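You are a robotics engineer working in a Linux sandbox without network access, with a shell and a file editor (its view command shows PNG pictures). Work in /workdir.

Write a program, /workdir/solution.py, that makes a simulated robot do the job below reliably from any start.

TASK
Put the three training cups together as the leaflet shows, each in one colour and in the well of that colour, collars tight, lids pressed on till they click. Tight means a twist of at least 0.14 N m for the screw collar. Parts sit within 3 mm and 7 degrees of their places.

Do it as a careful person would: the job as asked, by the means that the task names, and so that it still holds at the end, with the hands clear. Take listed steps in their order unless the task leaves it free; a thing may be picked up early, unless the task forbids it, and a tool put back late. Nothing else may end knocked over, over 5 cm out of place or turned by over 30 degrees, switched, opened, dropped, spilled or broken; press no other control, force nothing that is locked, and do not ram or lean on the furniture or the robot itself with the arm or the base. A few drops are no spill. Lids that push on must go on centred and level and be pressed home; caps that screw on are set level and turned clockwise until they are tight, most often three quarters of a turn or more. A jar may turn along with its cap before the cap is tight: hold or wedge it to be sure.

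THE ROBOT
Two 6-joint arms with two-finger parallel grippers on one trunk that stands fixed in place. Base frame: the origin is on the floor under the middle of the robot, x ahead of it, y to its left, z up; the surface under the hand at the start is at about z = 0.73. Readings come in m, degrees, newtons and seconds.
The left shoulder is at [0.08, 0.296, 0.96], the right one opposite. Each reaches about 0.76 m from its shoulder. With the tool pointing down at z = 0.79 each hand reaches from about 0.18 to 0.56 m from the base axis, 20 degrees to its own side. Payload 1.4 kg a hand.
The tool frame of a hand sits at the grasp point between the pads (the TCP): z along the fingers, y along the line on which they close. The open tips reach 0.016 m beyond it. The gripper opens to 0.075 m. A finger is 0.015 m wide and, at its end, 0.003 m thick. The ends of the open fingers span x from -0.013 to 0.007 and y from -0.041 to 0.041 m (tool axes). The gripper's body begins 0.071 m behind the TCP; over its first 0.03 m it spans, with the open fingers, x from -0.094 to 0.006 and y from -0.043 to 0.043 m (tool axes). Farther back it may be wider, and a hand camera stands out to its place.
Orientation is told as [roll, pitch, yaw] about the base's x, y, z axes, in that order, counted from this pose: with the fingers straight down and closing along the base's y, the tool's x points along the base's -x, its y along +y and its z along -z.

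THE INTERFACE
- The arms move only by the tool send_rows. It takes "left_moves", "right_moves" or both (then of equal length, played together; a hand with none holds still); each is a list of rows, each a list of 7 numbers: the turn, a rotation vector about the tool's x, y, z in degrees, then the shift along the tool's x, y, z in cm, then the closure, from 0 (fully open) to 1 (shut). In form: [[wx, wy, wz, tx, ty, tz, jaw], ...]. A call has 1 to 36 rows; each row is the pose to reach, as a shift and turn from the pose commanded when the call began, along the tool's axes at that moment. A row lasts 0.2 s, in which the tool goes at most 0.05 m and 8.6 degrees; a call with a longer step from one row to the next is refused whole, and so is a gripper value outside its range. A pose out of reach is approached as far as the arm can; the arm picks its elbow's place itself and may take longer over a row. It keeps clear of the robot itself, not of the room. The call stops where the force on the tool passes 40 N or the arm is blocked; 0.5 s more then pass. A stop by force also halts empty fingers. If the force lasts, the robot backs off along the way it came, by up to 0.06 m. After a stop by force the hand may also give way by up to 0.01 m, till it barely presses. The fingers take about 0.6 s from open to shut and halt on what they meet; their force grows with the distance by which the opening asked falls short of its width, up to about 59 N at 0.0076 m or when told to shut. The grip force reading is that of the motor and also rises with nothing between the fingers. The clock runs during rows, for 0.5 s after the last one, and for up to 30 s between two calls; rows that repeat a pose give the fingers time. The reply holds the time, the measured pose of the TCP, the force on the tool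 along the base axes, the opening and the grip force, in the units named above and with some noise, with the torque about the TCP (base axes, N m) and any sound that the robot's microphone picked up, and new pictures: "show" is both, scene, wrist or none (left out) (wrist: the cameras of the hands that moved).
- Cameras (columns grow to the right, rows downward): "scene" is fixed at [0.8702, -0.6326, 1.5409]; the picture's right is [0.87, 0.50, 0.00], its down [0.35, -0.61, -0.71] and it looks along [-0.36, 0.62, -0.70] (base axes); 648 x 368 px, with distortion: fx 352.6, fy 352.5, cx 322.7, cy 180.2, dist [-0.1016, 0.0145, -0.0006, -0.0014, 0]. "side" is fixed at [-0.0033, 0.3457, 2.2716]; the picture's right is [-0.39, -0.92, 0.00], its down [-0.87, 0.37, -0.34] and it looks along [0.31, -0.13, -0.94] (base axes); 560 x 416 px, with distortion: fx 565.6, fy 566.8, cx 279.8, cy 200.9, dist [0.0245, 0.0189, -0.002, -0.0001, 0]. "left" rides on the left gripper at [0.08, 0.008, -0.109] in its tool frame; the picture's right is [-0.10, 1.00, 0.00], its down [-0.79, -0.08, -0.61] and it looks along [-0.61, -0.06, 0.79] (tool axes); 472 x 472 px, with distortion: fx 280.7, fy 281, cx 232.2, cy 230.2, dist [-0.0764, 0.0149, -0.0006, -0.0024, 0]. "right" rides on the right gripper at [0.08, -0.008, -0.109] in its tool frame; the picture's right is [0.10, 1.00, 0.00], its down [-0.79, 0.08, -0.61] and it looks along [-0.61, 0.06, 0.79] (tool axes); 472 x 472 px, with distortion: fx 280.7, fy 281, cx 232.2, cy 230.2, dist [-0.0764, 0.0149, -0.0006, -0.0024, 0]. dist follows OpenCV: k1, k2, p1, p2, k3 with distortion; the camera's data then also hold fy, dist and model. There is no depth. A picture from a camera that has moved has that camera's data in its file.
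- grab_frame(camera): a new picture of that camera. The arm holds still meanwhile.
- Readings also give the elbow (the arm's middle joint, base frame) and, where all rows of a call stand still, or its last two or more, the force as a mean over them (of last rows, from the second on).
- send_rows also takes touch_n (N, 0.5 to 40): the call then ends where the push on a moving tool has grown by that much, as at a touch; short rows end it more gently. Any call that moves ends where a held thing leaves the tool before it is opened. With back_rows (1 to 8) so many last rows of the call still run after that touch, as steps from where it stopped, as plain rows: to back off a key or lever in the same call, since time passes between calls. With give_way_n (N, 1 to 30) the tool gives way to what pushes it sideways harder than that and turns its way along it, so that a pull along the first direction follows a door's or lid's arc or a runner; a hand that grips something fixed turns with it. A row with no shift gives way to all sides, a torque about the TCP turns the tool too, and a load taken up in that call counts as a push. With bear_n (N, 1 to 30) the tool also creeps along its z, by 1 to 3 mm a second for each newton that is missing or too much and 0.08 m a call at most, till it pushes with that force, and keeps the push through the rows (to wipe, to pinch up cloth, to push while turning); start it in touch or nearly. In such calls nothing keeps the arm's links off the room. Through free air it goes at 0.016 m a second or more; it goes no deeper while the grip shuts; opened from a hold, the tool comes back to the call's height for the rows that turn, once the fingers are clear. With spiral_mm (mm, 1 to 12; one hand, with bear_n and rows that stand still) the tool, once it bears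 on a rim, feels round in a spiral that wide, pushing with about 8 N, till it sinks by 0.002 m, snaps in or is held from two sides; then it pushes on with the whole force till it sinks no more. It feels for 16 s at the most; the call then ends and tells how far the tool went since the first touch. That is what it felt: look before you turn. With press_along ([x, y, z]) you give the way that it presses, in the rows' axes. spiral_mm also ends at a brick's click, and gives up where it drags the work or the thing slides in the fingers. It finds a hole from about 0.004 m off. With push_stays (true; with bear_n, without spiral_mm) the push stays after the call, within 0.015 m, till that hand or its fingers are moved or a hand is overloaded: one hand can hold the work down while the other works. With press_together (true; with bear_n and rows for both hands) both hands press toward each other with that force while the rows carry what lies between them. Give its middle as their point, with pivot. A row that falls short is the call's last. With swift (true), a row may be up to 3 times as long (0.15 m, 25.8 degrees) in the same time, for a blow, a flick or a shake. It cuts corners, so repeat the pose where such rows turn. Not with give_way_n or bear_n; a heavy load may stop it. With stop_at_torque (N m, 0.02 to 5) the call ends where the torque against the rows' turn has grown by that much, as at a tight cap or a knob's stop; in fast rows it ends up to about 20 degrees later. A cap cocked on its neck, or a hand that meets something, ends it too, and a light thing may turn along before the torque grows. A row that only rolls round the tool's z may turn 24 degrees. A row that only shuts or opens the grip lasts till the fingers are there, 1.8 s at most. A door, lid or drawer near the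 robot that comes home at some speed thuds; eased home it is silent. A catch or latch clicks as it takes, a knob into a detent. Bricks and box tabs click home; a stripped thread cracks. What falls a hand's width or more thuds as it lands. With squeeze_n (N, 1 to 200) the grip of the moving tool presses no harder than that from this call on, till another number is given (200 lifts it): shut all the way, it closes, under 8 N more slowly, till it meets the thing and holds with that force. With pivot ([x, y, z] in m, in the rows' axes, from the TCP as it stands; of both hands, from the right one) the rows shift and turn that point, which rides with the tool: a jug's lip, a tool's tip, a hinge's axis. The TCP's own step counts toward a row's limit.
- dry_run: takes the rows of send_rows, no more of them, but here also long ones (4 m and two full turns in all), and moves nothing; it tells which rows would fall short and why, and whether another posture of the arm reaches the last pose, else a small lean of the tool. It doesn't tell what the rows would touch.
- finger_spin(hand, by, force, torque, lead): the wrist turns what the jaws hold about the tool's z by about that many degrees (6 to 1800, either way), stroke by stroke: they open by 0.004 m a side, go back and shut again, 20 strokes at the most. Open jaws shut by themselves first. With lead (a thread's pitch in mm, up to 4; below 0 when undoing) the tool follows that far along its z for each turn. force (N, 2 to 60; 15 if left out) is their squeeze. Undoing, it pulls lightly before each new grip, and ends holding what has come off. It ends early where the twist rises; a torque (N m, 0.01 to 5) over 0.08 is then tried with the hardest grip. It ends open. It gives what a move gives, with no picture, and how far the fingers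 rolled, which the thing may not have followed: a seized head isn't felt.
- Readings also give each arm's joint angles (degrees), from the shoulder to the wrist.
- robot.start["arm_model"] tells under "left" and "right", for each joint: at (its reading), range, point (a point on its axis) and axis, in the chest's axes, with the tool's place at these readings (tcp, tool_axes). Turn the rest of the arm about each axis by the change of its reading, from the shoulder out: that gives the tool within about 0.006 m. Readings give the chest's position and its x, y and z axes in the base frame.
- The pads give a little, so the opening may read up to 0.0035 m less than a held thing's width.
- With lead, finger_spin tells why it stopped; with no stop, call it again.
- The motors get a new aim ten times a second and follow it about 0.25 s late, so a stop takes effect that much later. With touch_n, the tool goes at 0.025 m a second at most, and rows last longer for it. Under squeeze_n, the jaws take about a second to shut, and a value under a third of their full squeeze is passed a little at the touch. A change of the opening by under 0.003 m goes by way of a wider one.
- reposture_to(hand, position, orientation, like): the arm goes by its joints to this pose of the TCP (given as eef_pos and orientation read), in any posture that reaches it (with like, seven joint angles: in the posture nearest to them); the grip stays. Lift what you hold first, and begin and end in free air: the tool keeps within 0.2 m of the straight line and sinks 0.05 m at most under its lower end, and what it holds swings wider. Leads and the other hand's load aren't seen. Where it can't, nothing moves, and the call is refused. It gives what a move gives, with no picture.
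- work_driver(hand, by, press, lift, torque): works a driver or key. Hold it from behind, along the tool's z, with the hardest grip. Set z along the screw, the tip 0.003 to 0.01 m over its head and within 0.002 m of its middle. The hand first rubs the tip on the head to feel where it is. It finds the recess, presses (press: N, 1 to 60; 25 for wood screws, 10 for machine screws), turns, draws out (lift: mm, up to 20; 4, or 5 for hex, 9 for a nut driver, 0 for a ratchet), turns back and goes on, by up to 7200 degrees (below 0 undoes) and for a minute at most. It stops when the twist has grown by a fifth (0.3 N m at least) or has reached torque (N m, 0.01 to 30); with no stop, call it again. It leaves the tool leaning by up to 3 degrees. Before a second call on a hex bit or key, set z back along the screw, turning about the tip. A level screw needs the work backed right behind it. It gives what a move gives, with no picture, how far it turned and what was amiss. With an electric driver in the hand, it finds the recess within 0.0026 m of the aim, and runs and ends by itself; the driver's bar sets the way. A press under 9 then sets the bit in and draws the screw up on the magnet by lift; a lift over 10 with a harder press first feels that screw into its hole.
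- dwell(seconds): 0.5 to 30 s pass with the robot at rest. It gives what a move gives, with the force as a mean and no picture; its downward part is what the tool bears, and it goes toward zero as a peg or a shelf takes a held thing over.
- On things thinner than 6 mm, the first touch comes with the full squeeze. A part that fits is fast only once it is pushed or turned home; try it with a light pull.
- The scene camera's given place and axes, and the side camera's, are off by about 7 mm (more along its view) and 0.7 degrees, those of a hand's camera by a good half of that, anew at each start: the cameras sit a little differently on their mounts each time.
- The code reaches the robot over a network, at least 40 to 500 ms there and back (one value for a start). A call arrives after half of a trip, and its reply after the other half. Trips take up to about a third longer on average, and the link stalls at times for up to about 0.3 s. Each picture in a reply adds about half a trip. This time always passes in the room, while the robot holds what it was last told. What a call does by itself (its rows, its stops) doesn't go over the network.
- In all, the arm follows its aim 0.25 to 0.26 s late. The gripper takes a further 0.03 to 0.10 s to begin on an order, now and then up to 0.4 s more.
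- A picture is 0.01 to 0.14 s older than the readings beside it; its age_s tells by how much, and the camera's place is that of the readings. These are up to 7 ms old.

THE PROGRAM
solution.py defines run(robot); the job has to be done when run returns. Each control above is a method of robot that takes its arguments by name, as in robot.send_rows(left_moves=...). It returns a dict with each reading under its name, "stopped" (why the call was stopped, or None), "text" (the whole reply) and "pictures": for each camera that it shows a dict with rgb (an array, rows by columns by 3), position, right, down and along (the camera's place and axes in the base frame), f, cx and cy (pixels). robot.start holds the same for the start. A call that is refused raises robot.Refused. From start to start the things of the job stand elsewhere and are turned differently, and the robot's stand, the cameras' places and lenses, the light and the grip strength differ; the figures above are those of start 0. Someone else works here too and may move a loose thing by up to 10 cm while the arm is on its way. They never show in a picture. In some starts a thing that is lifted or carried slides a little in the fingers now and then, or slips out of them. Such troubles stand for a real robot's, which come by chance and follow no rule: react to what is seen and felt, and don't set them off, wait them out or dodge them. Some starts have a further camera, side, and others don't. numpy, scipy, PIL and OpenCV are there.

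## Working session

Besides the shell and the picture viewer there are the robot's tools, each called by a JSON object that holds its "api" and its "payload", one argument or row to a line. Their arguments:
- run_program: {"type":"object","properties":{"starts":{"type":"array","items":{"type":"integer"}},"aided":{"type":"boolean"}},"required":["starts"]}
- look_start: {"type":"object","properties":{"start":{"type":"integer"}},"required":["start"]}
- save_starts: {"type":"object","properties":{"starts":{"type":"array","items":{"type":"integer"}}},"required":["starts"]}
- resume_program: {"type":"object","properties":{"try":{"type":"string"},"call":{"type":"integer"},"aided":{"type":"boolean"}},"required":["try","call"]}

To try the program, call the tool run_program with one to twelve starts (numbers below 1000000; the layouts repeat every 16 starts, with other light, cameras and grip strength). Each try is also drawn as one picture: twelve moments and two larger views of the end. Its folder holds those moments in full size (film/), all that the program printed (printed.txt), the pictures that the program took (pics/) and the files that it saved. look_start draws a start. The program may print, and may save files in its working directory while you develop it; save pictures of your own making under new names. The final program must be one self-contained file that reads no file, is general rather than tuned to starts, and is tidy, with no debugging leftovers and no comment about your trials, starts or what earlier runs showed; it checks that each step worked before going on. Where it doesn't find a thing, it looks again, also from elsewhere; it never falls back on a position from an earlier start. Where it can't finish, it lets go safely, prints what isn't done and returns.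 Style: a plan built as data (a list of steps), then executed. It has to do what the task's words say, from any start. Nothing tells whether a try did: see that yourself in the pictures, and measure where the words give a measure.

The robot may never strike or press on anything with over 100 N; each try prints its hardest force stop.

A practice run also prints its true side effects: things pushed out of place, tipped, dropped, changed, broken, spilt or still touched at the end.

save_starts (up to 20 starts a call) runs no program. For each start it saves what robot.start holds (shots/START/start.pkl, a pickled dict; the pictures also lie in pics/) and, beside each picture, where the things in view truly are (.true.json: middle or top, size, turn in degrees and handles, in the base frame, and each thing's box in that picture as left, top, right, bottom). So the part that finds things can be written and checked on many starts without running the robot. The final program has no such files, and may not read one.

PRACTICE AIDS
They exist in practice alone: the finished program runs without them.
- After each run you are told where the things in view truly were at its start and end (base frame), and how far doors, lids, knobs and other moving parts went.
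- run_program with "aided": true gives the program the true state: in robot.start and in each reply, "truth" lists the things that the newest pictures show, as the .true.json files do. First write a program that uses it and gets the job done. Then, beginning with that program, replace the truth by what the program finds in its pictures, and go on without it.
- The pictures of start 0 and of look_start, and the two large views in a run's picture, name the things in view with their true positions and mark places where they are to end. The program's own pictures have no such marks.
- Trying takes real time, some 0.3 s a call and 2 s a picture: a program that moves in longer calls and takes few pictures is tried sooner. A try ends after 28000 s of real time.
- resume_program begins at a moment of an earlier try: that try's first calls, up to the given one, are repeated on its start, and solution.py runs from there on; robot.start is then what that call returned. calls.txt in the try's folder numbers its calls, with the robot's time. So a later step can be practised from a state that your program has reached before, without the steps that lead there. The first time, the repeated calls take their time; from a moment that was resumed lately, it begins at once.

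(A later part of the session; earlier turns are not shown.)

View /workdir/v/113.png

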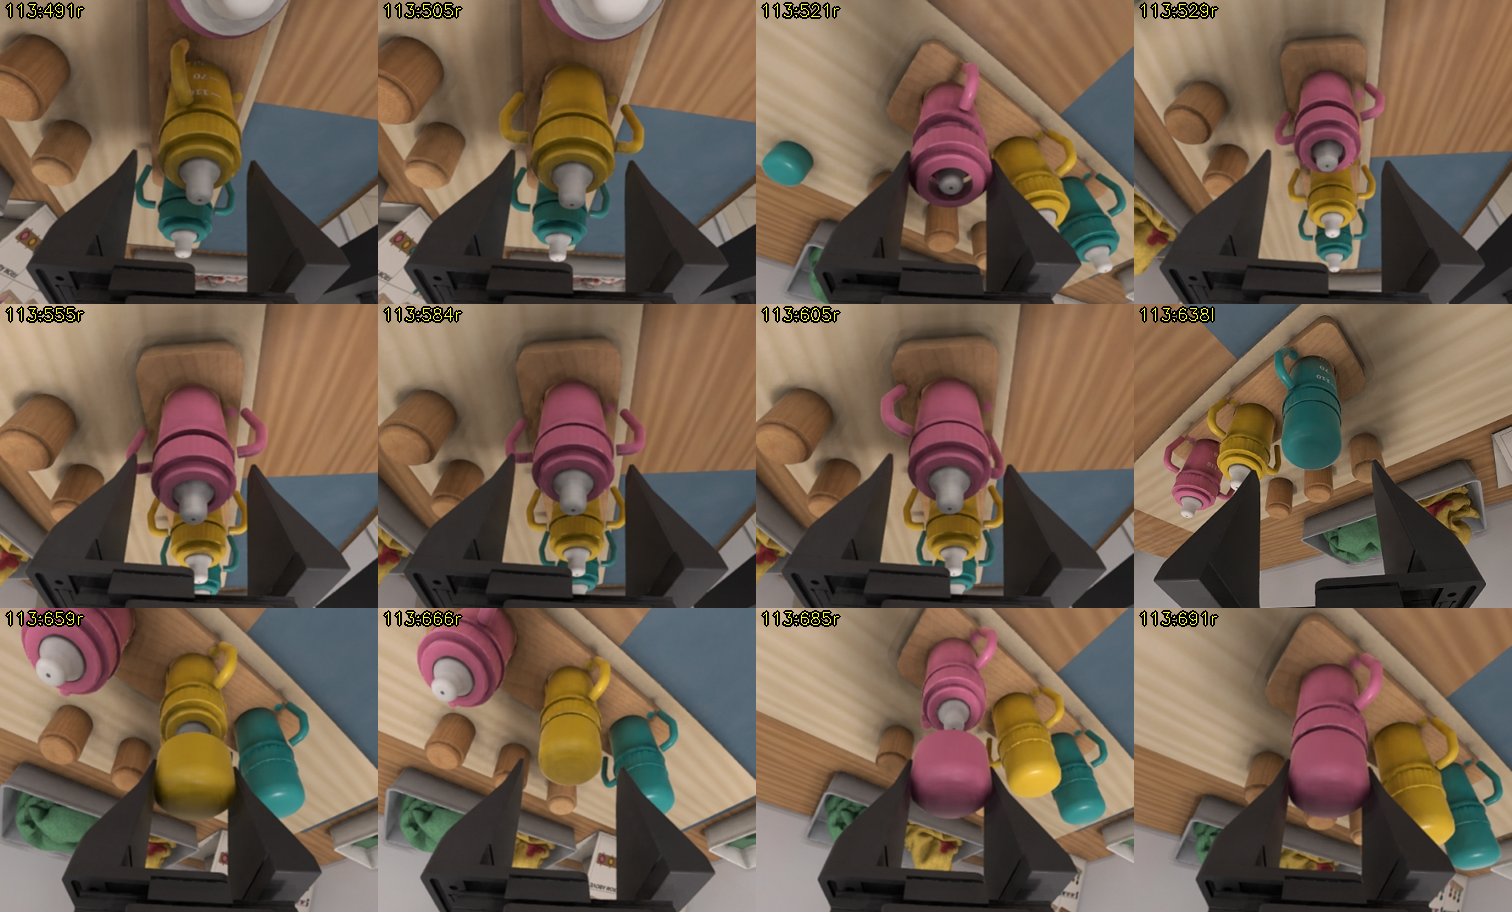

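View /workdir/v/117.png

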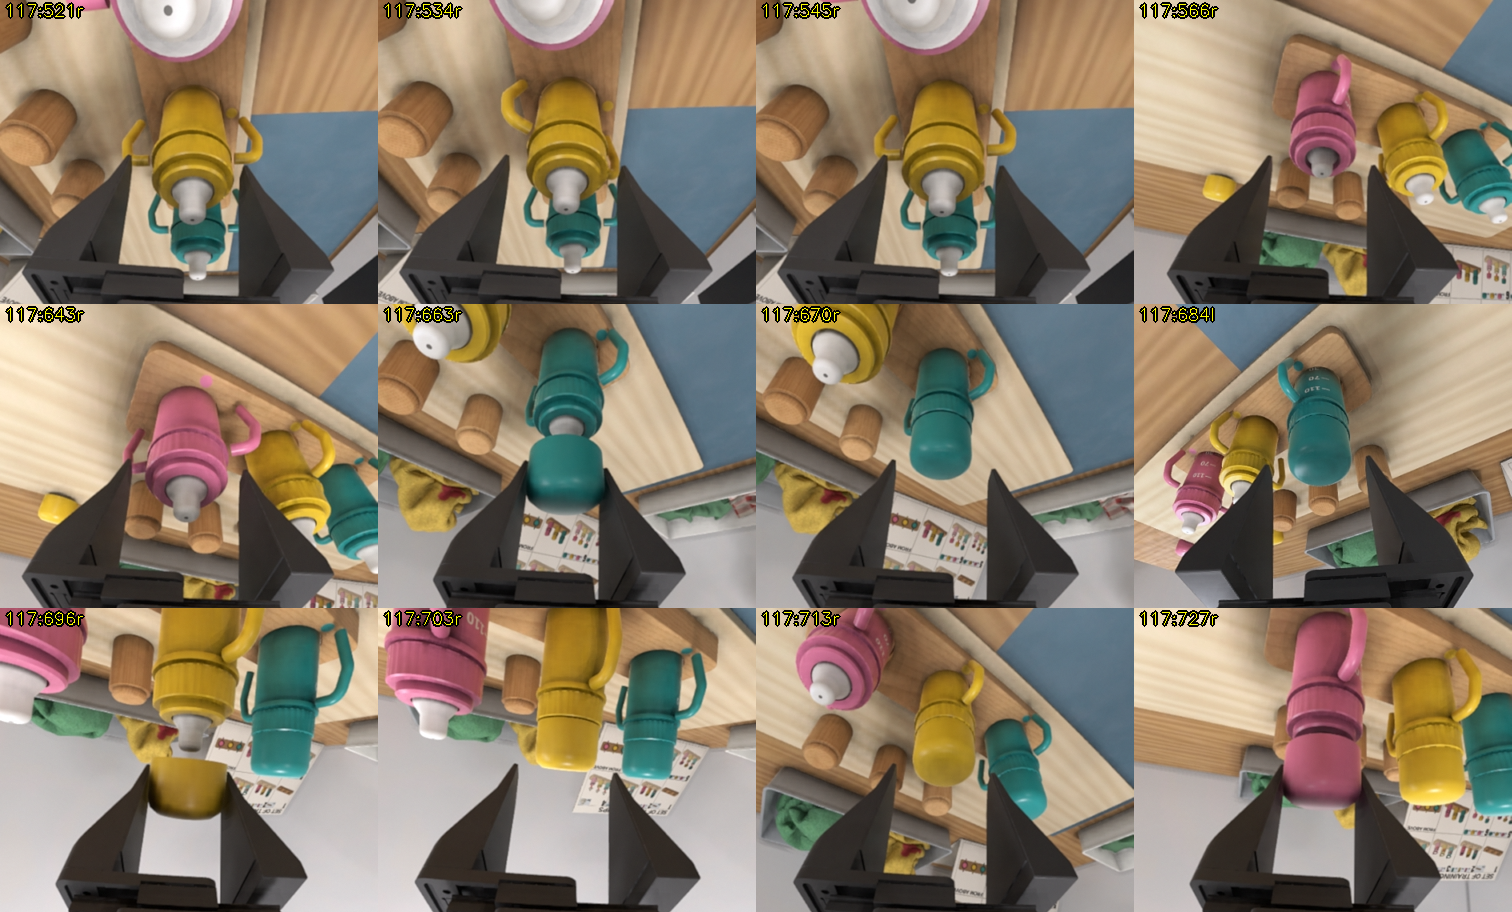

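View /workdir/v/123.png

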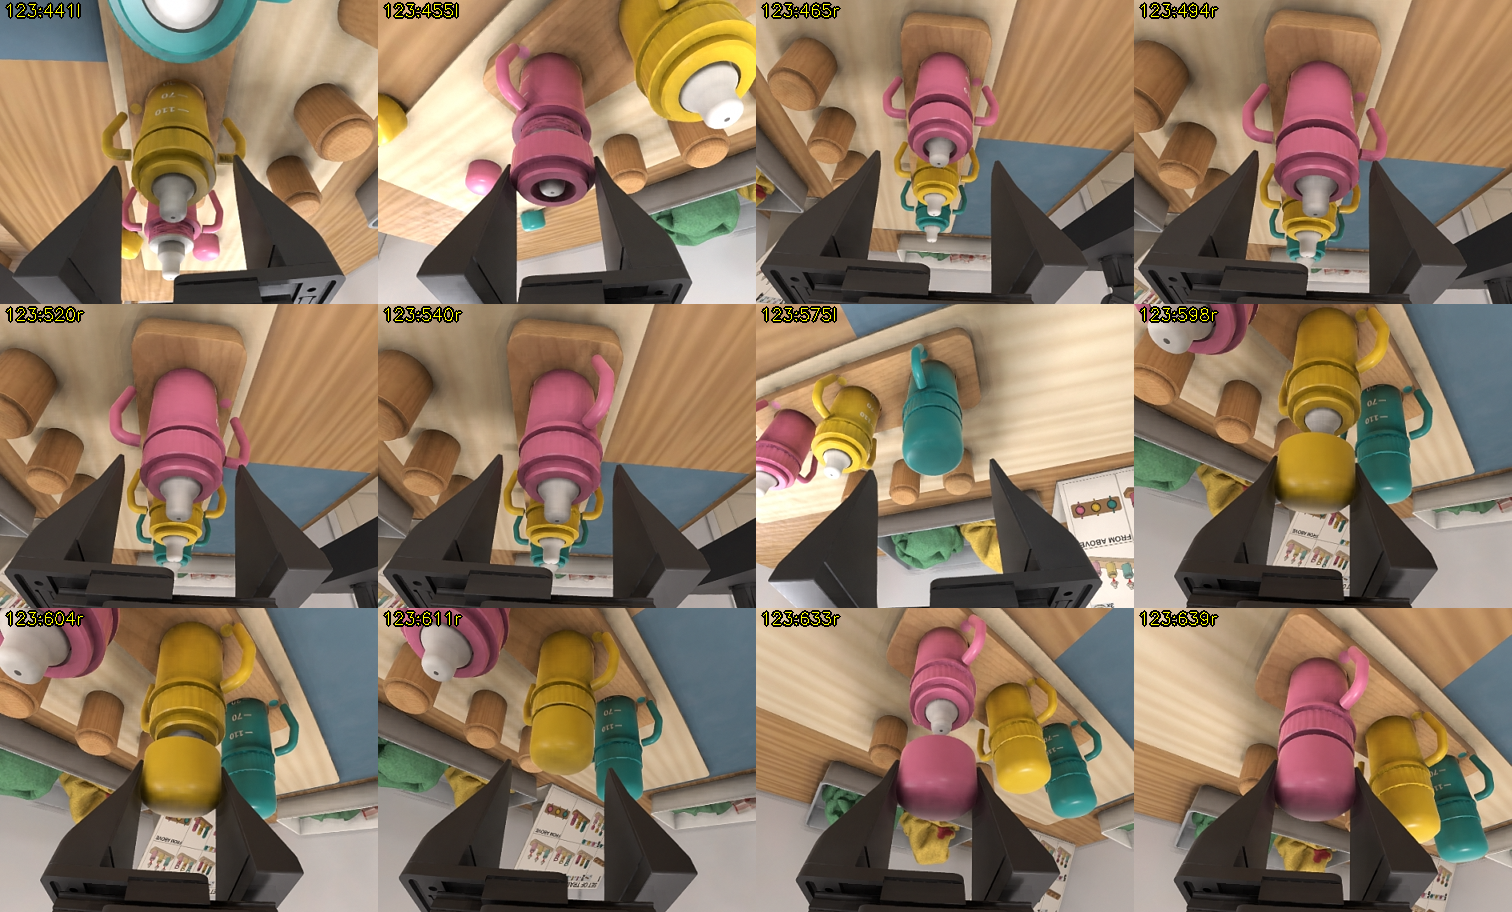

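```bash
cd /workdir && wc solution.py && ls -t | head -60 | tr '\n' ' '; echo; grep -ln -i "break" *.py | tr '\n' ' '; echo; grep -n -i "break-away\|breakaway\|break_away\|undo\|loosen" *.py | cut -c1-170 | head -30; ls runs | tr '\n' ' '
```

```text
  2429  14954 122122 solution.py
v s48.py s47.py NOTES.md runs cups_042.py solution.py cups.py __pycache__ s46.py s45.py s44.py src_038 s43.py s42.py s41.py pw.py src src_034 src_031 dev src_ctx6 lab shots pics start0 cups_038.py s40.py s39.py s38.py s37.py s36.py cups_034.py s35.py s34.py rv.py e3.py s33.py s32.py o2.txt o1.txt s31.py s30.py s29.py pv.py pp.py cups_031.py s28.py s27.py cups_030.py s18.py s26.py e2.py s25.py s24.py s23.py s22.py s20.py s21.py tt.py 
cups.py cups_024.py cups_026.py cups_030.py cups_031.py cups_034.py cups_038.py cups_042.py s12.py s18.py s19.py s26.py s39.py s4.py s9.py solution.py t2.py t9.py 
cups.py:2425:    job, undone = Job(robot), []
cups.py:2427:        undone = job.work_through(undone + stage)
cups.py:2428:    for step in undone:
cups_024.py:2187:    job, undone = Job(robot), []
cups_024.py:2189:        undone = job.work_through(undone + stage)
cups_024.py:2190:    for step in undone:
cups_026.py:2219:    job, undone = Job(robot), []
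cups_026.py:2221:        undone = job.work_through(undone + stage)
cups_026.py:2222:    for step in undone:
cups_030.py:2314:    job, undone = Job(robot), []
cups_030.py:2316:        undone = job.work_through(undone + stage)
cups_030.py:2317:    for step in undone:
cups_031.py:2316:    job, undone = Job(robot), []
cups_031.py:2318:        undone = job.work_through(undone + stage)
cups_031.py:2319:    for step in undone:
cups_034.py:2370:    job, undone = Job(robot), []
cups_034.py:2372:        undone = job.work_through(undone + stage)
cups_034.py:2373:    for step in undone:
cups_038.py:2396:    job, undone = Job(robot), []
cups_038.py:2398:        undone = job.work_through(undone + stage)
cups_038.py:2399:    for step in undone:
cups_042.py:2425:    job, undone = Job(robot), []
cups_042.py:2427:        undone = job.work_through(undone + stage)
cups_042.py:2428:    for step in undone:
solution.py:2425:    job, undone = Job(robot), []
solution.py:2427:        undone = job.work_through(undone + stage)
solution.py:2428:    for step in undone:
003_start0 004_start0 004_start10 004_start13 004_start3 005_start0 006_start0 007_start0 008_start0 009_start0 010_start0 011_start12 011_start9 012_start0 013_start0 014_start0 015_start0 016_start0 017_start0 018_start17 018_start20 018_start21 018_start23 018_start24 018_start25 018_start26 018_start28 018_start29 018_start30 019_start0 020_start0 020_start1 020_start10 020_start11 020_start2 020_start3 020_start4 020_start5 020_start6 020_start7 020_start8 020_start9 021_start0 021_start3 021_start6 021_start9 022_start3 023_start0 023_start1 023_start3 023_start6 023_start9 024_start1 024_start10 024_start11 024_start12 024_start13 024_start14 024_start15 024_start2 024_start4 024_start5 024_start7 024_start8 025_start2 026_start32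 026_start35 026_start36 026_start38 026_start39 026_start40 026_start41 026_start42 026_start44 026_start45 026_start46 026_start47 027_start32 027_start35 027_start36 027_start39 027_start40 027_start46 028_start36 028_start39 028_start46 028_start47 029_start32 029_start35 029_start47 030_start49 030_start50 030_start51 030_start52 030_start53 030_start54 030_start55 030_start56 030_start58 030_start59 030_start62 030_start63 031_start64 031_start65 031_start66 031_start67 031_start68 031_start69 031_start70 031_start71 031_start72 031_start73 031_start74 031_start75 032_start70 033_start71 033_start72 034_start67 034_start68 034_start69 034_start70 034_start71 034_start72 035_start76 035_start77 035_start78 035_start79 035_start80 035_start81 035_start82 035_start83 035_start84 035_start85 035_start86 035_start87 036_start83 037_start83 038_start88 038_start89 038_start90 038_start91 038_start92 038_start93 038_start94 038_start95 038_start96 038_start97 038_start98 038_start99 039_start100 039_start101 039_start102 039_start103 039_start104 039_start105 039_start106 039_start107 039_start108 039_start109 039_start110 039_start111 040_start107 041_start111 042_start112 042_start113 042_start114 042_start115 042_start116 042_start117 042_start118 042_start119 042_start120 042_start121 042_start122 042_start123 
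```

```bash
cd /workdir && grep -n "^class \|^def \|    def " solution.py
```

```text
30:class Trouble(Exception):
36:def unit(v):
40:def cross(a, b):
45:def turn(vector):
55:def turn_vector(matrix):
64:def frame(axes=None, origin=(0, 0, 0)):
72:def shift(x=0.0, y=0.0, z=0.0):
76:def spin(angle):
80:def inverse(pose):
84:def carry(pose, points):
89:def nudge(pose, step):
94:def offset(pose, base):
99:def lever(arm):
106:def tilt_of(pose):
110:def heading_of(pose):
115:def wrapped(angle, period=2 * math.pi):
119:def spread(across, height, tilt, heading):
134:def shoulder(side):
138:def hand_axes(heading, pitch):
143:def chain(side, q):
161:def joints(side, pose):
183:def jacobian(side, pose):
189:def tool_reading(reply, side):
206:def error_basis(side, pose):
221:def circle(count):
226:def along(a, b, spacing):
232:def box_points(low, high, spacing):
239:class Shape:
244:    def __init__(self, profile, handle=()):
277:    def surface(self, spacing):
290:    def contains(self, x, y, z):
299:    def outline(self, eye, colour):
320:class HolderShape:
326:    def __init__(self):
345:    def well(self, colour):
348:    def contains(self, x, y, z):
353:    def outline(self, eye, colour):
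358:def blocks(shape, starts, directions, length=1.0):
399:def resting(kind, tilt, heading, level, x=0.0, y=0.0):
421:def soft_step(x):
425:def sample(image, places):
430:def finger_outline(opening, sign):
434:def peak_offsets(strength, score, steps):
442:def bounding(member, silhouette):
449:class View:
452:    def __init__(self, reply, side):
468:    def classify(self, board_chroma):
476:    def mask(self, colour):
483:    def pixels(self, points):
494:    def project(self, points):
497:    def rays(self, pixels):
502:    def on_level(self, pixel, level):
507:    def hide_gripper(self, mount):
515:    def shows(self, points):
522:    def profiles(self, image, pixels, normals, steps):
528:    def lines(self, pixels, normals):
534:    def outline(self, shape, colour, pose, others):
558:    def edges(self, outline, pose, reach):
592:def misfit(edges, pose, camera):
601:def align(find_edges, pose, doubt, camera, reaches):
620:def match_shape(view, shape, colour, pose, doubt, others, reaches):
622:    def sight(other, other_pose):
634:    def find_edges(at, reach):
644:def find_mount(view):
657:    def find_edges(tool, reach):
678:def steady_mount(views):
685:def stamp(view, shape, pose, corner, size, scale):
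694:def blobs(mask, least):
702:def likely_poses(view, pixel, mask, unknown, kinds, support):
751:class Part:
768:    def shape(self):
772:    def middle(self):
776:    def slot(self):
780:    def __str__(self):
784:class World:
787:    def __init__(self):
803:    def board(self):
806:    def true_pose(self, side, reading):
809:    def reading_for(self, side, pose):
816:    def nominal(self, side, poses):
821:    def loose(self):
825:    def missing(self):
828:    def lost(self):
832:    def ghosts(self):
842:    def pegs(self):
845:    def well(self, colour):
848:    def solids(self, *but):
854:    def in_work_area(self, point):
860:    def put(self, part, pose, doubt):
866:    def attach(self, part, base, pose, doubt):
873:    def lose(self, part):
880:    def take(self, part, hold):
885:    def grip_doubt(self, slide, play):
892:    def jostle(self, parts, doubt):
899:    def correct(self, rows, surprise):
912:    def aim(self, view):
918:    def relative_rows(self, view, part):
929:    def measurement(self, view, part, match):
943:    def disagreement(self, rows, surprise):
946:    def telling(self, view, part, match):
952:    def fuse(self, view, part, match):
976:    def ground(self, point, margin=0.0):
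987:    def at_rest(self, kind, pose, lean=7 * DEG):
997:    def wander(self, view):
1009:    def share_in_view(self, view, part):
1012:    def track(self, view, part):
1020:        def fit(leeway, reaches):
1038:    def follow(self, view, part):
1050:    def follow_grip(self, view):
1055:        def fit(grip, doubt, reaches):
1076:    def find_heading(self, ring, view):
1087:    def find_holder(self, view):
1111:    def silhouettes(self, view, solids):
1121:    def unsure(self, colour):
1126:    def detect(self, view, colour):
1154:    def recall(self, view, colour, pixel, solids):
1165:    def supports(self, view, pixel):
1176:    def explain(self, view, colour, guesses, solids):
1192:    def adopt(self, view, vague, kind, match):
1208:    def balance(self, view):
1220:    def prepare(self, view):
1225:    def observe(self, view):
1285:def finger_points(opening, spacing, margin=0.0):
1299:def hand_points(opening):
1309:def pinch_pose(seat, heading, pitch, pad):
1313:def at_pads(turns):
1319:def symmetries(kind):
1325:def grasps(kind):
1346:def failure_costs(part):
1357:def wrist_is_clear(poses, q):
1367:def posture_cost(side, poses):
1378:class Planner:
1382:    def __init__(self, world, *ignored, foreseen=()):
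1395:    def gaps(self, points):
1404:    def clearance(self, poses, points):
1407:    def posture(self, side, poses):
1410:    def hold_cost(self, side, poses, opening, rise):
1424:    def grasp_costs(self, kind, pose, rise, wanted=True, letting_go=False):
1436:    def free_spots(self, kind):
1452:    def rests(self, part, spot, ways=None, extra=0):
1458:    def can_take(self, kind, pose):
1461:    def transfer(self, part, goals, rise, direct=True):
1470:        def tables(wanted):
1474:        def totals(places):
1500:    def slanted(self, part, count=50000):
1523:    def dragging(self, part):
1547:    def placing(self, places, opening, rise):
1555:    def stroke(self, seat, length):
1573:    def vantage(self, side, point, distance, swing):
1585:    def route(self, side, start, goal, points):
1587:        def clearance(commands):
1605:def straight(start, goal):
1611:def joint_path(side, start, goal):
1617:def pressing(side, pose, force):
1622:def within_reach(side, pose):
1634:def raised(side, pose, level):
1646:def paced(path, reach, swing):
1657:def clicks(reply):
1661:class Arm:
1664:    def __init__(self, robot, world, side):
1672:    def reading(self):
1676:    def pose(self):
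1680:    def width(self):
1684:    def held(self):
1687:    def send(self, commands, **options):
1712:    def move(self, commands):
1717:    def regain(self):
1728:    def command_for(self, pose):
1732:    def travel(self, pose):
1742:    def glide(self, pose):
1745:    def creep(self, *poses, pace=7 * MM, free=True):
1758:    def error(self, pose, point=(0, 0, 0)):
1762:    def settle(self, pose, tolerance=1.5 * MM):
1771:    def view(self):
1775:    def look(self):
1778:    def open(self, opening):
1786:    def make_ready(self, opening):
1795:    def close(self, squeeze, width):
1802:    def back_off(self):
1806:    def rise(self, height):
1809:    def park(self):
1846:def clear_height(part):
1851:def alike(a, b, distance, angle):
1856:class Job:
1857:    def __init__(self, robot):
1863:    def arm(self, side):
1872:    def face(self, side, point, distance=0.3, swing=0.0):
1883:    def look_at(self, point, distance=0.3, swing=0.0):
1889:    def survey(self):
1902:    def search(self, part, rounds=3, needed=True):
1917:    def base(self, kind, colour):
1920:    def seat(self, kind, colour):
1931:    def sits(self, part, colour):
1940:    def skew(self, colour):
1944:    def is_on(self, part, colour):
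1951:    def note_fitted(self, part, colour):
1961:    def disturb(self, colour):
1969:    def goals(self, kind, colour):
1979:    def pick(self, part, colour, side, grasp):
2003:    def line_up(self, arm, place, tolerance):
2015:    def insert(self, arm, base, target):
2020:        def hand(place):
2023:        def above(height, ahead=0.0):
2026:        def way(low_side, ahead=0.0):
2032:        def sinks(*places):
2036:        def is_seated():
2055:    def low_sides(self, arm, base, hand):
2067:    def let_go(self, arm):
2071:    def put_down(self, arm, place):
2083:    def set_on(self, arm, colour, place):
2088:        def target():
2099:    def deliver(self, arm, colour, rest):
2114:    def put_aside(self, arm):
2125:    def in_the_way(self, part):
2135:    def drag(self, part):
2152:    def study(self, part):
2166:    def advance(self, part, colour=None):
2168:        def plan():
2196:    def shut_in(self, part):
2208:    def empty_hands(self):
2213:    def choose_spout(self, colour):
2222:    def make_room(self):
2232:    def fit(self, kind, colour):
2250:    def reach_round(self, part, colour, height, stroke):
2252:        def seat():
2257:        def hand(share):
2269:    def twist(self, arm, hand, start, end, force, **options):
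2282:    def swing(self, arm, hand, share, colour):
2294:    def lack(self, part, colour):
2298:    def screw(self, colour):
2321:    def square_up(self, arm, hand, stroke, colour):
2335:    def press(self, colour):
2354:    def check(self, colour):
2366:    def recover(self):
2377:    def attempt(self, step):
2390:    def work_through(self, steps):
2399:    def withdraw(self):
2407:def for_each_cup(*stages):
2424:def run(robot):
```

```bash
cd /workdir && sed -n 1,30p solution.py; sed -n 1657,1980p solution.py
```

```text
"""Put three training cups together in their holder with a two-armed robot.

The hand cameras find the parts by fitting their outlines to picture edges. One
Kalman filter holds the parts' poses and the arms' reading errors. The job is a
list of steps; each is planned from the newest estimate, done, and checked.
"""
import contextlib
import functools
import math
from collections import Counter, namedtuple
from dataclasses import dataclass, field

import cv2
import numpy as np
from scipy import fft
from scipy.spatial import cKDTree
from scipy.spatial.transform import Rotation

MM = 1e-3
DEG = math.pi / 180
UP = np.array([0.0, 0.0, 1.0])

TABLE_Z = 0.730
BOARD_Z = 0.741
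TEAL, YELLOW, PINK, WHITE = range(4)
CUP_COLOURS = (TEAL, YELLOW, PINK)
COLOUR_NAMES = ("teal", "yellow", "pink", "white")


class Trouble(Exception):
def clicks(reply):
    return "snap" in reply["text"] or "click" in reply["text"]


class Arm:
    """Moves one hand. Poses are true ones; commands are in the terms of the arm's readings."""

    def __init__(self, robot, world, side):
        self.robot, self.world, self.side = robot, world, side
        self.reply = robot.start
        self.command, self.opening = self.reading, FULL_OPENING
        self.lag, self.learning_rate = USUAL_LAG.copy(), 0.25
        self.parked = self.adrift = False

    @property
    def reading(self):
        return tool_reading(self.reply, self.side)

    @property
    def pose(self):
        return self.world.true_pose(self.side, self.reading)

    @property
    def width(self):
        return self.reply[self.side + "_gripper_width"]

    @property
    def held(self):
        return self.world.held if self.world.held and self.world.hold.side == self.side else None

    def send(self, commands, **options):
        """Run through the commands; gives the reason if a stop ended that early."""
        self.parked = False
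        while len(commands):
            rows = []
            for step in inverse(self.command) @ np.array(commands[:MAX_ROWS]):
                rotation = turn_vector(step[:3, :3]) / DEG
                if np.linalg.norm(rotation) > 150:
                    break
                rows.append([*rotation.tolist(), *(100 * step[:3, 3]).tolist(), float(1 - self.opening / FULL_OPENING)])
            self.reply = self.robot.send_rows(**{self.side + "_moves": rows}, **options)
            stop = self.reply["stopped"] or ("out of reach" in self.reply["text"] and "a pose was out of reach")
            self.command, commands = self.reading if stop else commands[len(rows) - 1], commands[len(rows):]
            self.adrift |= bool(stop)
            part = self.held
            if part and part.kind == "lid":
                part.clicked |= clicks(self.reply)
            if part and (self.width < 1.5 * MM or self.reply[self.side + "_grip_force"] < 4):
                part.pose = self.pose @ self.world.grip
                self.world.lose(part)
                raise Trouble(f"the {part} slipped out of the fingers")
            if stop:
                return stop
        return None

    def move(self, commands):
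        stop = self.send(commands)
        if stop:
            raise Trouble(f"the {self.side} arm did not get through: {stop}")

    def regain(self):
        """After a stop the command is only roughly known: set it anew, in free air."""
        if self.adrift:
            command = within_reach(self.side, self.command)
            angles = Rotation.from_matrix(command[:3, :3] @ POINTING_DOWN).as_euler("xyz", degrees=True)
            with contextlib.suppress(self.robot.Refused):
                self.reply = self.robot.reposture_to(
                    hand=self.side, position=command[:3, 3].tolist(), orientation=angles.tolist(),
                    like=list(self.reply[self.side + "_joint angles"]))
                self.command, self.adrift, self.learning_rate = command, bool(self.reply["stopped"]), 0.8

    def command_for(self, pose):
        reading = within_reach(self.side, self.world.reading_for(self.side, pose))
        return chain(self.side, joints(self.side, reading)[0] + self.lag)[0]

    def travel(self, pose):
        """Go to the pose through free air."""
        self.regain()
        points = hand_points(round(self.width, 3))
        if self.held:
            points = np.r_[points, carry(self.world.grip, self.held.shape.cloud[::5])]
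        path = Planner(self.world).route(self.side, self.command, self.command_for(pose), points)
        self.move([*paced(path, 0.025 if self.held else 0.04, 7.5 * DEG), path[-1]])
        self.regain()

    def glide(self, pose):
        self.move(paced([self.command, self.command_for(pose)], 0.012, 4 * DEG))

    def creep(self, *poses, pace=7 * MM, free=True):
        """Go slowly through the poses, shaking the joints a little so that friction does not hold them back."""
        corners = [self.command, *map(self.command_for, poses)]
        rows = [row for leg in zip(corners, corners[1:]) for row in paced(leg, pace, 2.5 * DEG)]
        path = joints(self.side, np.array(rows))[0]
        sizes = [1] * (len(path) - 2) + list(np.linspace(1, 0, 7))
        self.move([chain(self.side, path[min(i + 1, len(path) - 1)] + (-1) ** i * size * DITHER)[0]
                   for i, size in enumerate(sizes)])
        behind = path[-1] - joints(self.side, self.reading)[0]
        if free and not self.adrift and np.abs(behind - self.lag).max() < 1.5 * DEG:
            self.lag += self.learning_rate * (behind - self.lag)
            self.learning_rate = max(0.6 * self.learning_rate, 0.25)

    def error(self, pose, point=(0, 0, 0)):
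        """The step that is left to the pose, at a point of the tool."""
        return offset(pose @ shift(*point), self.pose @ shift(*point))

    def settle(self, pose, tolerance=1.5 * MM):
        """Come to rest at the pose; its height counts half."""
        for _ in range(5):
            if np.linalg.norm(self.error(pose)[:3] * (1, 1, 0.5)) < tolerance:
                return
            self.creep(pose)
        if np.linalg.norm(self.error(pose)[:3]) > 6 * MM:
            raise Trouble(f"something is in the way of the {self.side} hand")

    def view(self):
        self.send([self.command], show="wrist")
        return View(self.reply, self.side)

    def look(self):
        self.world.observe(self.view())

    def open(self, opening):
        opening = min(opening, FULL_OPENING)
        if self.held:
            self.world.held = None
        if opening != self.opening:
            self.opening = opening
            self.send([self.command] * 2)

    def make_ready(self, opening):
        """Set the opening of the empty fingers, first lifting them clear of anything that they would sweep."""
        sweep = np.concatenate([finger_points(gap, 6 * MM) for gap in np.linspace(self.width, opening, 8)])
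        lifted = np.array([shift(z=height) @ self.pose for height in np.arange(0, 0.09, 0.02)])
        first = np.argmax(np.minimum(Planner(self.world).clearance(lifted, sweep), 0.012))
        if first and opening != self.opening:
            self.travel(lifted[first])
        self.open(opening)

    def close(self, squeeze, width):
        """Grip a thing of the given width."""
        self.opening = 0.0
        self.send([self.command] * 2, squeeze_n=squeeze)
        if not -4.5 * MM < self.width - width < 3 * MM:
            raise Trouble(f"the {self.side} hand did not get the grip it meant to")

    def back_off(self):
        """Draw the fingers back along their own length."""
        self.glide(self.pose @ shift(z=-STANDOFF))

    def rise(self, height):
        self.glide(shift(z=height + 4 * MM) @ self.pose)

    def park(self):
        if not self.parked:
            sign = SIDES[self.side]
            self.travel(frame(hand_axes(sign * 45 * DEG, 10 * DEG), (0.28, sign * 0.52, 0.98)))
            self.parked = True


# ---------------------------------------------------------------- the job

# A close fit is begun tipped, with the low side hooked on the rim first. Each row of such
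# a way holds the height over the rim, the shift toward the low side, and the tilt.
INTO_WELL = ((12, -3, 12), (-1.5, -3, 12), (-2.5, 2.5, 12), (-4.5, 2, 5), (-7, 0, 0))
OVER_NECK = ((12, 3, 12), (-1.5, 3, 12), (-2.5, -2.5, 12), (-4.5, -2, 5), (-7, 0, 0))
INTO_NECK = ((12, -2, 12), (0, -2, 12), (-2, 3, 12), (-4, 5, 6), (-7, 4, 0), (-7, 0, 0))
LEVEL = ((7, 0, 0), (0, 0, 0), (-7, 0, 0))

# For each part: what it sits on, its height over the cup's bottom when set on, how deep it
# then is in or over its base, how far above that it is clear of everything on the cup, its
# way in, and how hard it is held.
Seat = namedtuple("Seat", "base height entry clear way squeeze")
SEATS = {
    "cup": Seat("holder", 0.0, 19.6 * MM, 20 * MM, INTO_WELL, 15),
    "ring": Seat("cup", 80 * MM, 18 * MM, 18 * MM, OVER_NECK, 15),
    "spout": Seat("cup", 91.8 * MM, 6 * MM, 7 * MM, INTO_NECK, 30),
    "collar": Seat("cup", 91 * MM, 7 * MM, 39 * MM, LEVEL, 15),
    "lid": Seat("collar", 109.5 * MM, 2 * MM, 21 * MM, LEVEL, 15),
}
HOME_HEIGHTS = {"collar": 84.5 * MM, "lid": 103.5 * MM}
COLLAR_GRIP, LID_GRIP = 99.5 * MM, 124 * MM
TRIES_IN_A_ROW, TRIES_IN_ALL = 3, 9
TIGHT_TORQUE = 0.16

SURVEY = {"left": [(0.48, 0.05), (0.64, 0.12), (0.62, 0.36), (0.42, 0.44), (0.36, 0.24)],
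          "right": [(0.48, 0.0), (0.66, -0.1), (0.64, -0.33), (0.5, -0.47), (0.38, -0.34), (0.36, -0.12)]}
FRINGE = [(0.25, 0.42), (0.25, 0.22), (0.25, 0.0), (0.25, -0.22), (0.25, -0.44), (0.34, -0.6), (0.56, -0.6)]


def clear_height(part):
    """How far a part has to be lifted to be clear of its seat, or of its neighbours on the table."""
    return max(SEATS[part.kind].clear + 0.01, 0.03)


def alike(a, b, distance, angle):
    step = offset(a, b)
    return np.linalg.norm(step[:3]) < distance and np.linalg.norm(step[3:]) < angle


class Job:
    def __init__(self, robot):
        self.robot, self.world = robot, World()
        self.arms = {side: Arm(robot, self.world, side) for side in SIDES}
        self.chosen = {(part.kind, part.colour): part for part in self.world.parts if part.colour != WHITE}
        self.tries = Counter()

    def arm(self, side):
        """The arm, once the other one is out of its way."""
        for other in self.arms.values():
            if other.side != side:
                other.park()
        return self.arms[side]

    # ------------------------------------------------------------ finding things

    def face(self, side, point, distance=0.3, swing=0.0):
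        """Bring the hand's camera to bear on a point; gives the arm, or None if it cannot."""
        pose = Planner(self.world).vantage(side, point, distance, swing)
        if pose is None:
            return None
        arm = self.arm(side)
        arm.travel(pose)
        if not arm.held:
            arm.open(FULL_OPENING)
        return arm

    def look_at(self, point, distance=0.3, swing=0.0):
        for side in sorted(SIDES, key=lambda side: -SIDES[side] * point[1] + 0.08 * self.arms[side].parked):
            arm = self.face(side, point, distance, -SIDES[side] * swing)
            if arm:
                return arm.look()

    def survey(self):
        """Look over the whole table, with the fingers in the pictures telling how each camera sits."""
        for side, places in SURVEY.items():
            arms = (self.face(side, np.array([*place, BOARD_Z]), 0.32) for place in places)
            views = [arm.view() for arm in arms if arm] + [View(self.robot.start, side)]
            self.world.mounts[side] = steady_mount(views)
            for view in views:
                self.world.observe(view)
        self.search(self.world.holder)
        self.world.surveyed = True
        for part in self.world.missing():
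            self.search(part, rounds=1, needed=False)

    def search(self, part, rounds=3, needed=True):
        """Look from more places until the part is found, first where it last was."""
        places = [np.array([*place, BOARD_Z]) for place in SURVEY["left"] + SURVEY["right"] + FRINGE]
        if part.last_pose is not None:
            near = np.r_[carry(part.last_pose, part.shape.centre[None])[0, :2], BOARD_Z]
            places = sorted([near, *places], key=lambda place: np.linalg.norm(place - near))
        for distance, swing in ((0.29, 25 * DEG), (0.26, -25 * DEG), (0.22, 0))[:rounds]:
            for place in places:
                if part.pose is None:
                    self.look_at(place, distance, swing)
        if part.pose is None and needed:
            raise Trouble(f"the {part} is nowhere to be seen")

    # ------------------------------------------------------------ seats

    def base(self, kind, colour):
        return self.world.holder if kind == "cup" else self.chosen[SEATS[kind].base, colour]

    def seat(self, kind, colour):
        """Where the part rests when it is set on; a ring's handles then lie across the holder."""
        world, base = self.world, self.base(kind, colour)
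        self.search(base)
        if kind == "cup":
            return world.well(colour)
        height = self.chosen["cup", colour].pose[2, 3] + SEATS[kind].height
        over = base.pose[:3, 3] + base.pose[:3, 2] * (height - base.pose[2, 3])
        holder = world.board if world.holder.pose is None else world.holder.pose
        return shift(*over) @ spin(heading_of(holder) + math.pi / 2)

    def sits(self, part, colour):
        """Whether the part is level and at its seat. A lid that has sunk onto its collar is held level by it."""
        gap = part.pose[:3, 3] - self.seat(part.kind, colour)[:3, 3]
        play, lean = 4 * MM if part.kind in ("spout", "lid") else 3 * MM, 6 * DEG
        if part.clicked or part.kind == "lid" and gap[2] < -4 * MM:
            play, lean = 7 * MM, 14 * DEG
        return (np.linalg.norm(gap[:2]) < play and -8 * MM * (part.kind in HOME_HEIGHTS) - 2.5 * MM < gap[2] < 2.5 * MM
                and tilt_of(part.pose) < lean)

    def skew(self, colour):
        """How far the ring's handles are turned from lying across the holder."""
        return wrapped(heading_of(self.chosen["ring", colour].pose) - heading_of(self.seat("ring", colour)), math.pi)

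    def is_on(self, part, colour):
        """Whether the part has just been seen or heard to be on the cup of the colour."""
        if colour is None or self.base(part.kind, colour).pose is None:
            return False
        return ((part.seen or part.studied or part.clicked) and self.sits(part, colour)
                and (part.kind != "ring" or abs(self.skew(colour)) < 22 * DEG))

    def note_fitted(self, part, colour):
        """A part that sits is level, and as near the middle of its base as its play allows."""
        seat = self.seat(part.kind, colour)
        home = part.kind in HOME_HEIGHTS
        pose = shift(*seat[:2, 3], part.pose[2, 3] if home else seat[2, 3]) @ spin(heading_of(part.pose))
        play = 1.2 * MM if part.kind == "spout" else 0.6 * MM
        doubt = spread(play, MM if home else 0.3 * MM, 0.3 * DEG, 2 * DEG)
        self.world.attach(part, self.base(part.kind, colour), pose, doubt)
        part.fitted = True

    def disturb(self, colour):
        """Work on a cup may shift it in its well, and the holder on the board."""
        world = self.world
        fitted = [part for part in world.loose() if part.fitted or part is world.holder]
        world.jostle(fitted, spread(0.5 * MM, 0, 0, 0.2 * DEG))
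        world.jostle([part for (_, tint), part in self.chosen.items() if tint == colour and part in fitted],
                     spread(0.5 * MM, 0, 0.1 * DEG, 0))

    def goals(self, kind, colour):
        """(pose, cost) of the ways to set a part on; a ring may have to be turned in a second go."""
        seat = self.world.well(colour) @ shift(z=SEATS[kind].height) @ spin(math.pi / 2)
        if kind != "ring":
            return [(seat, 0)]
        return [(seat @ spin(angle * DEG), abs(angle) / 30 if abs(angle) < 20 else 4)
                for angle in sorted(range(-90, 90, 15), key=abs)]

    # ------------------------------------------------------------ moving parts

    def pick(self, part, colour, side, grasp):
        """Take the part, unless a close look shows it elsewhere or on its cup; if it does not show, study it first."""
```

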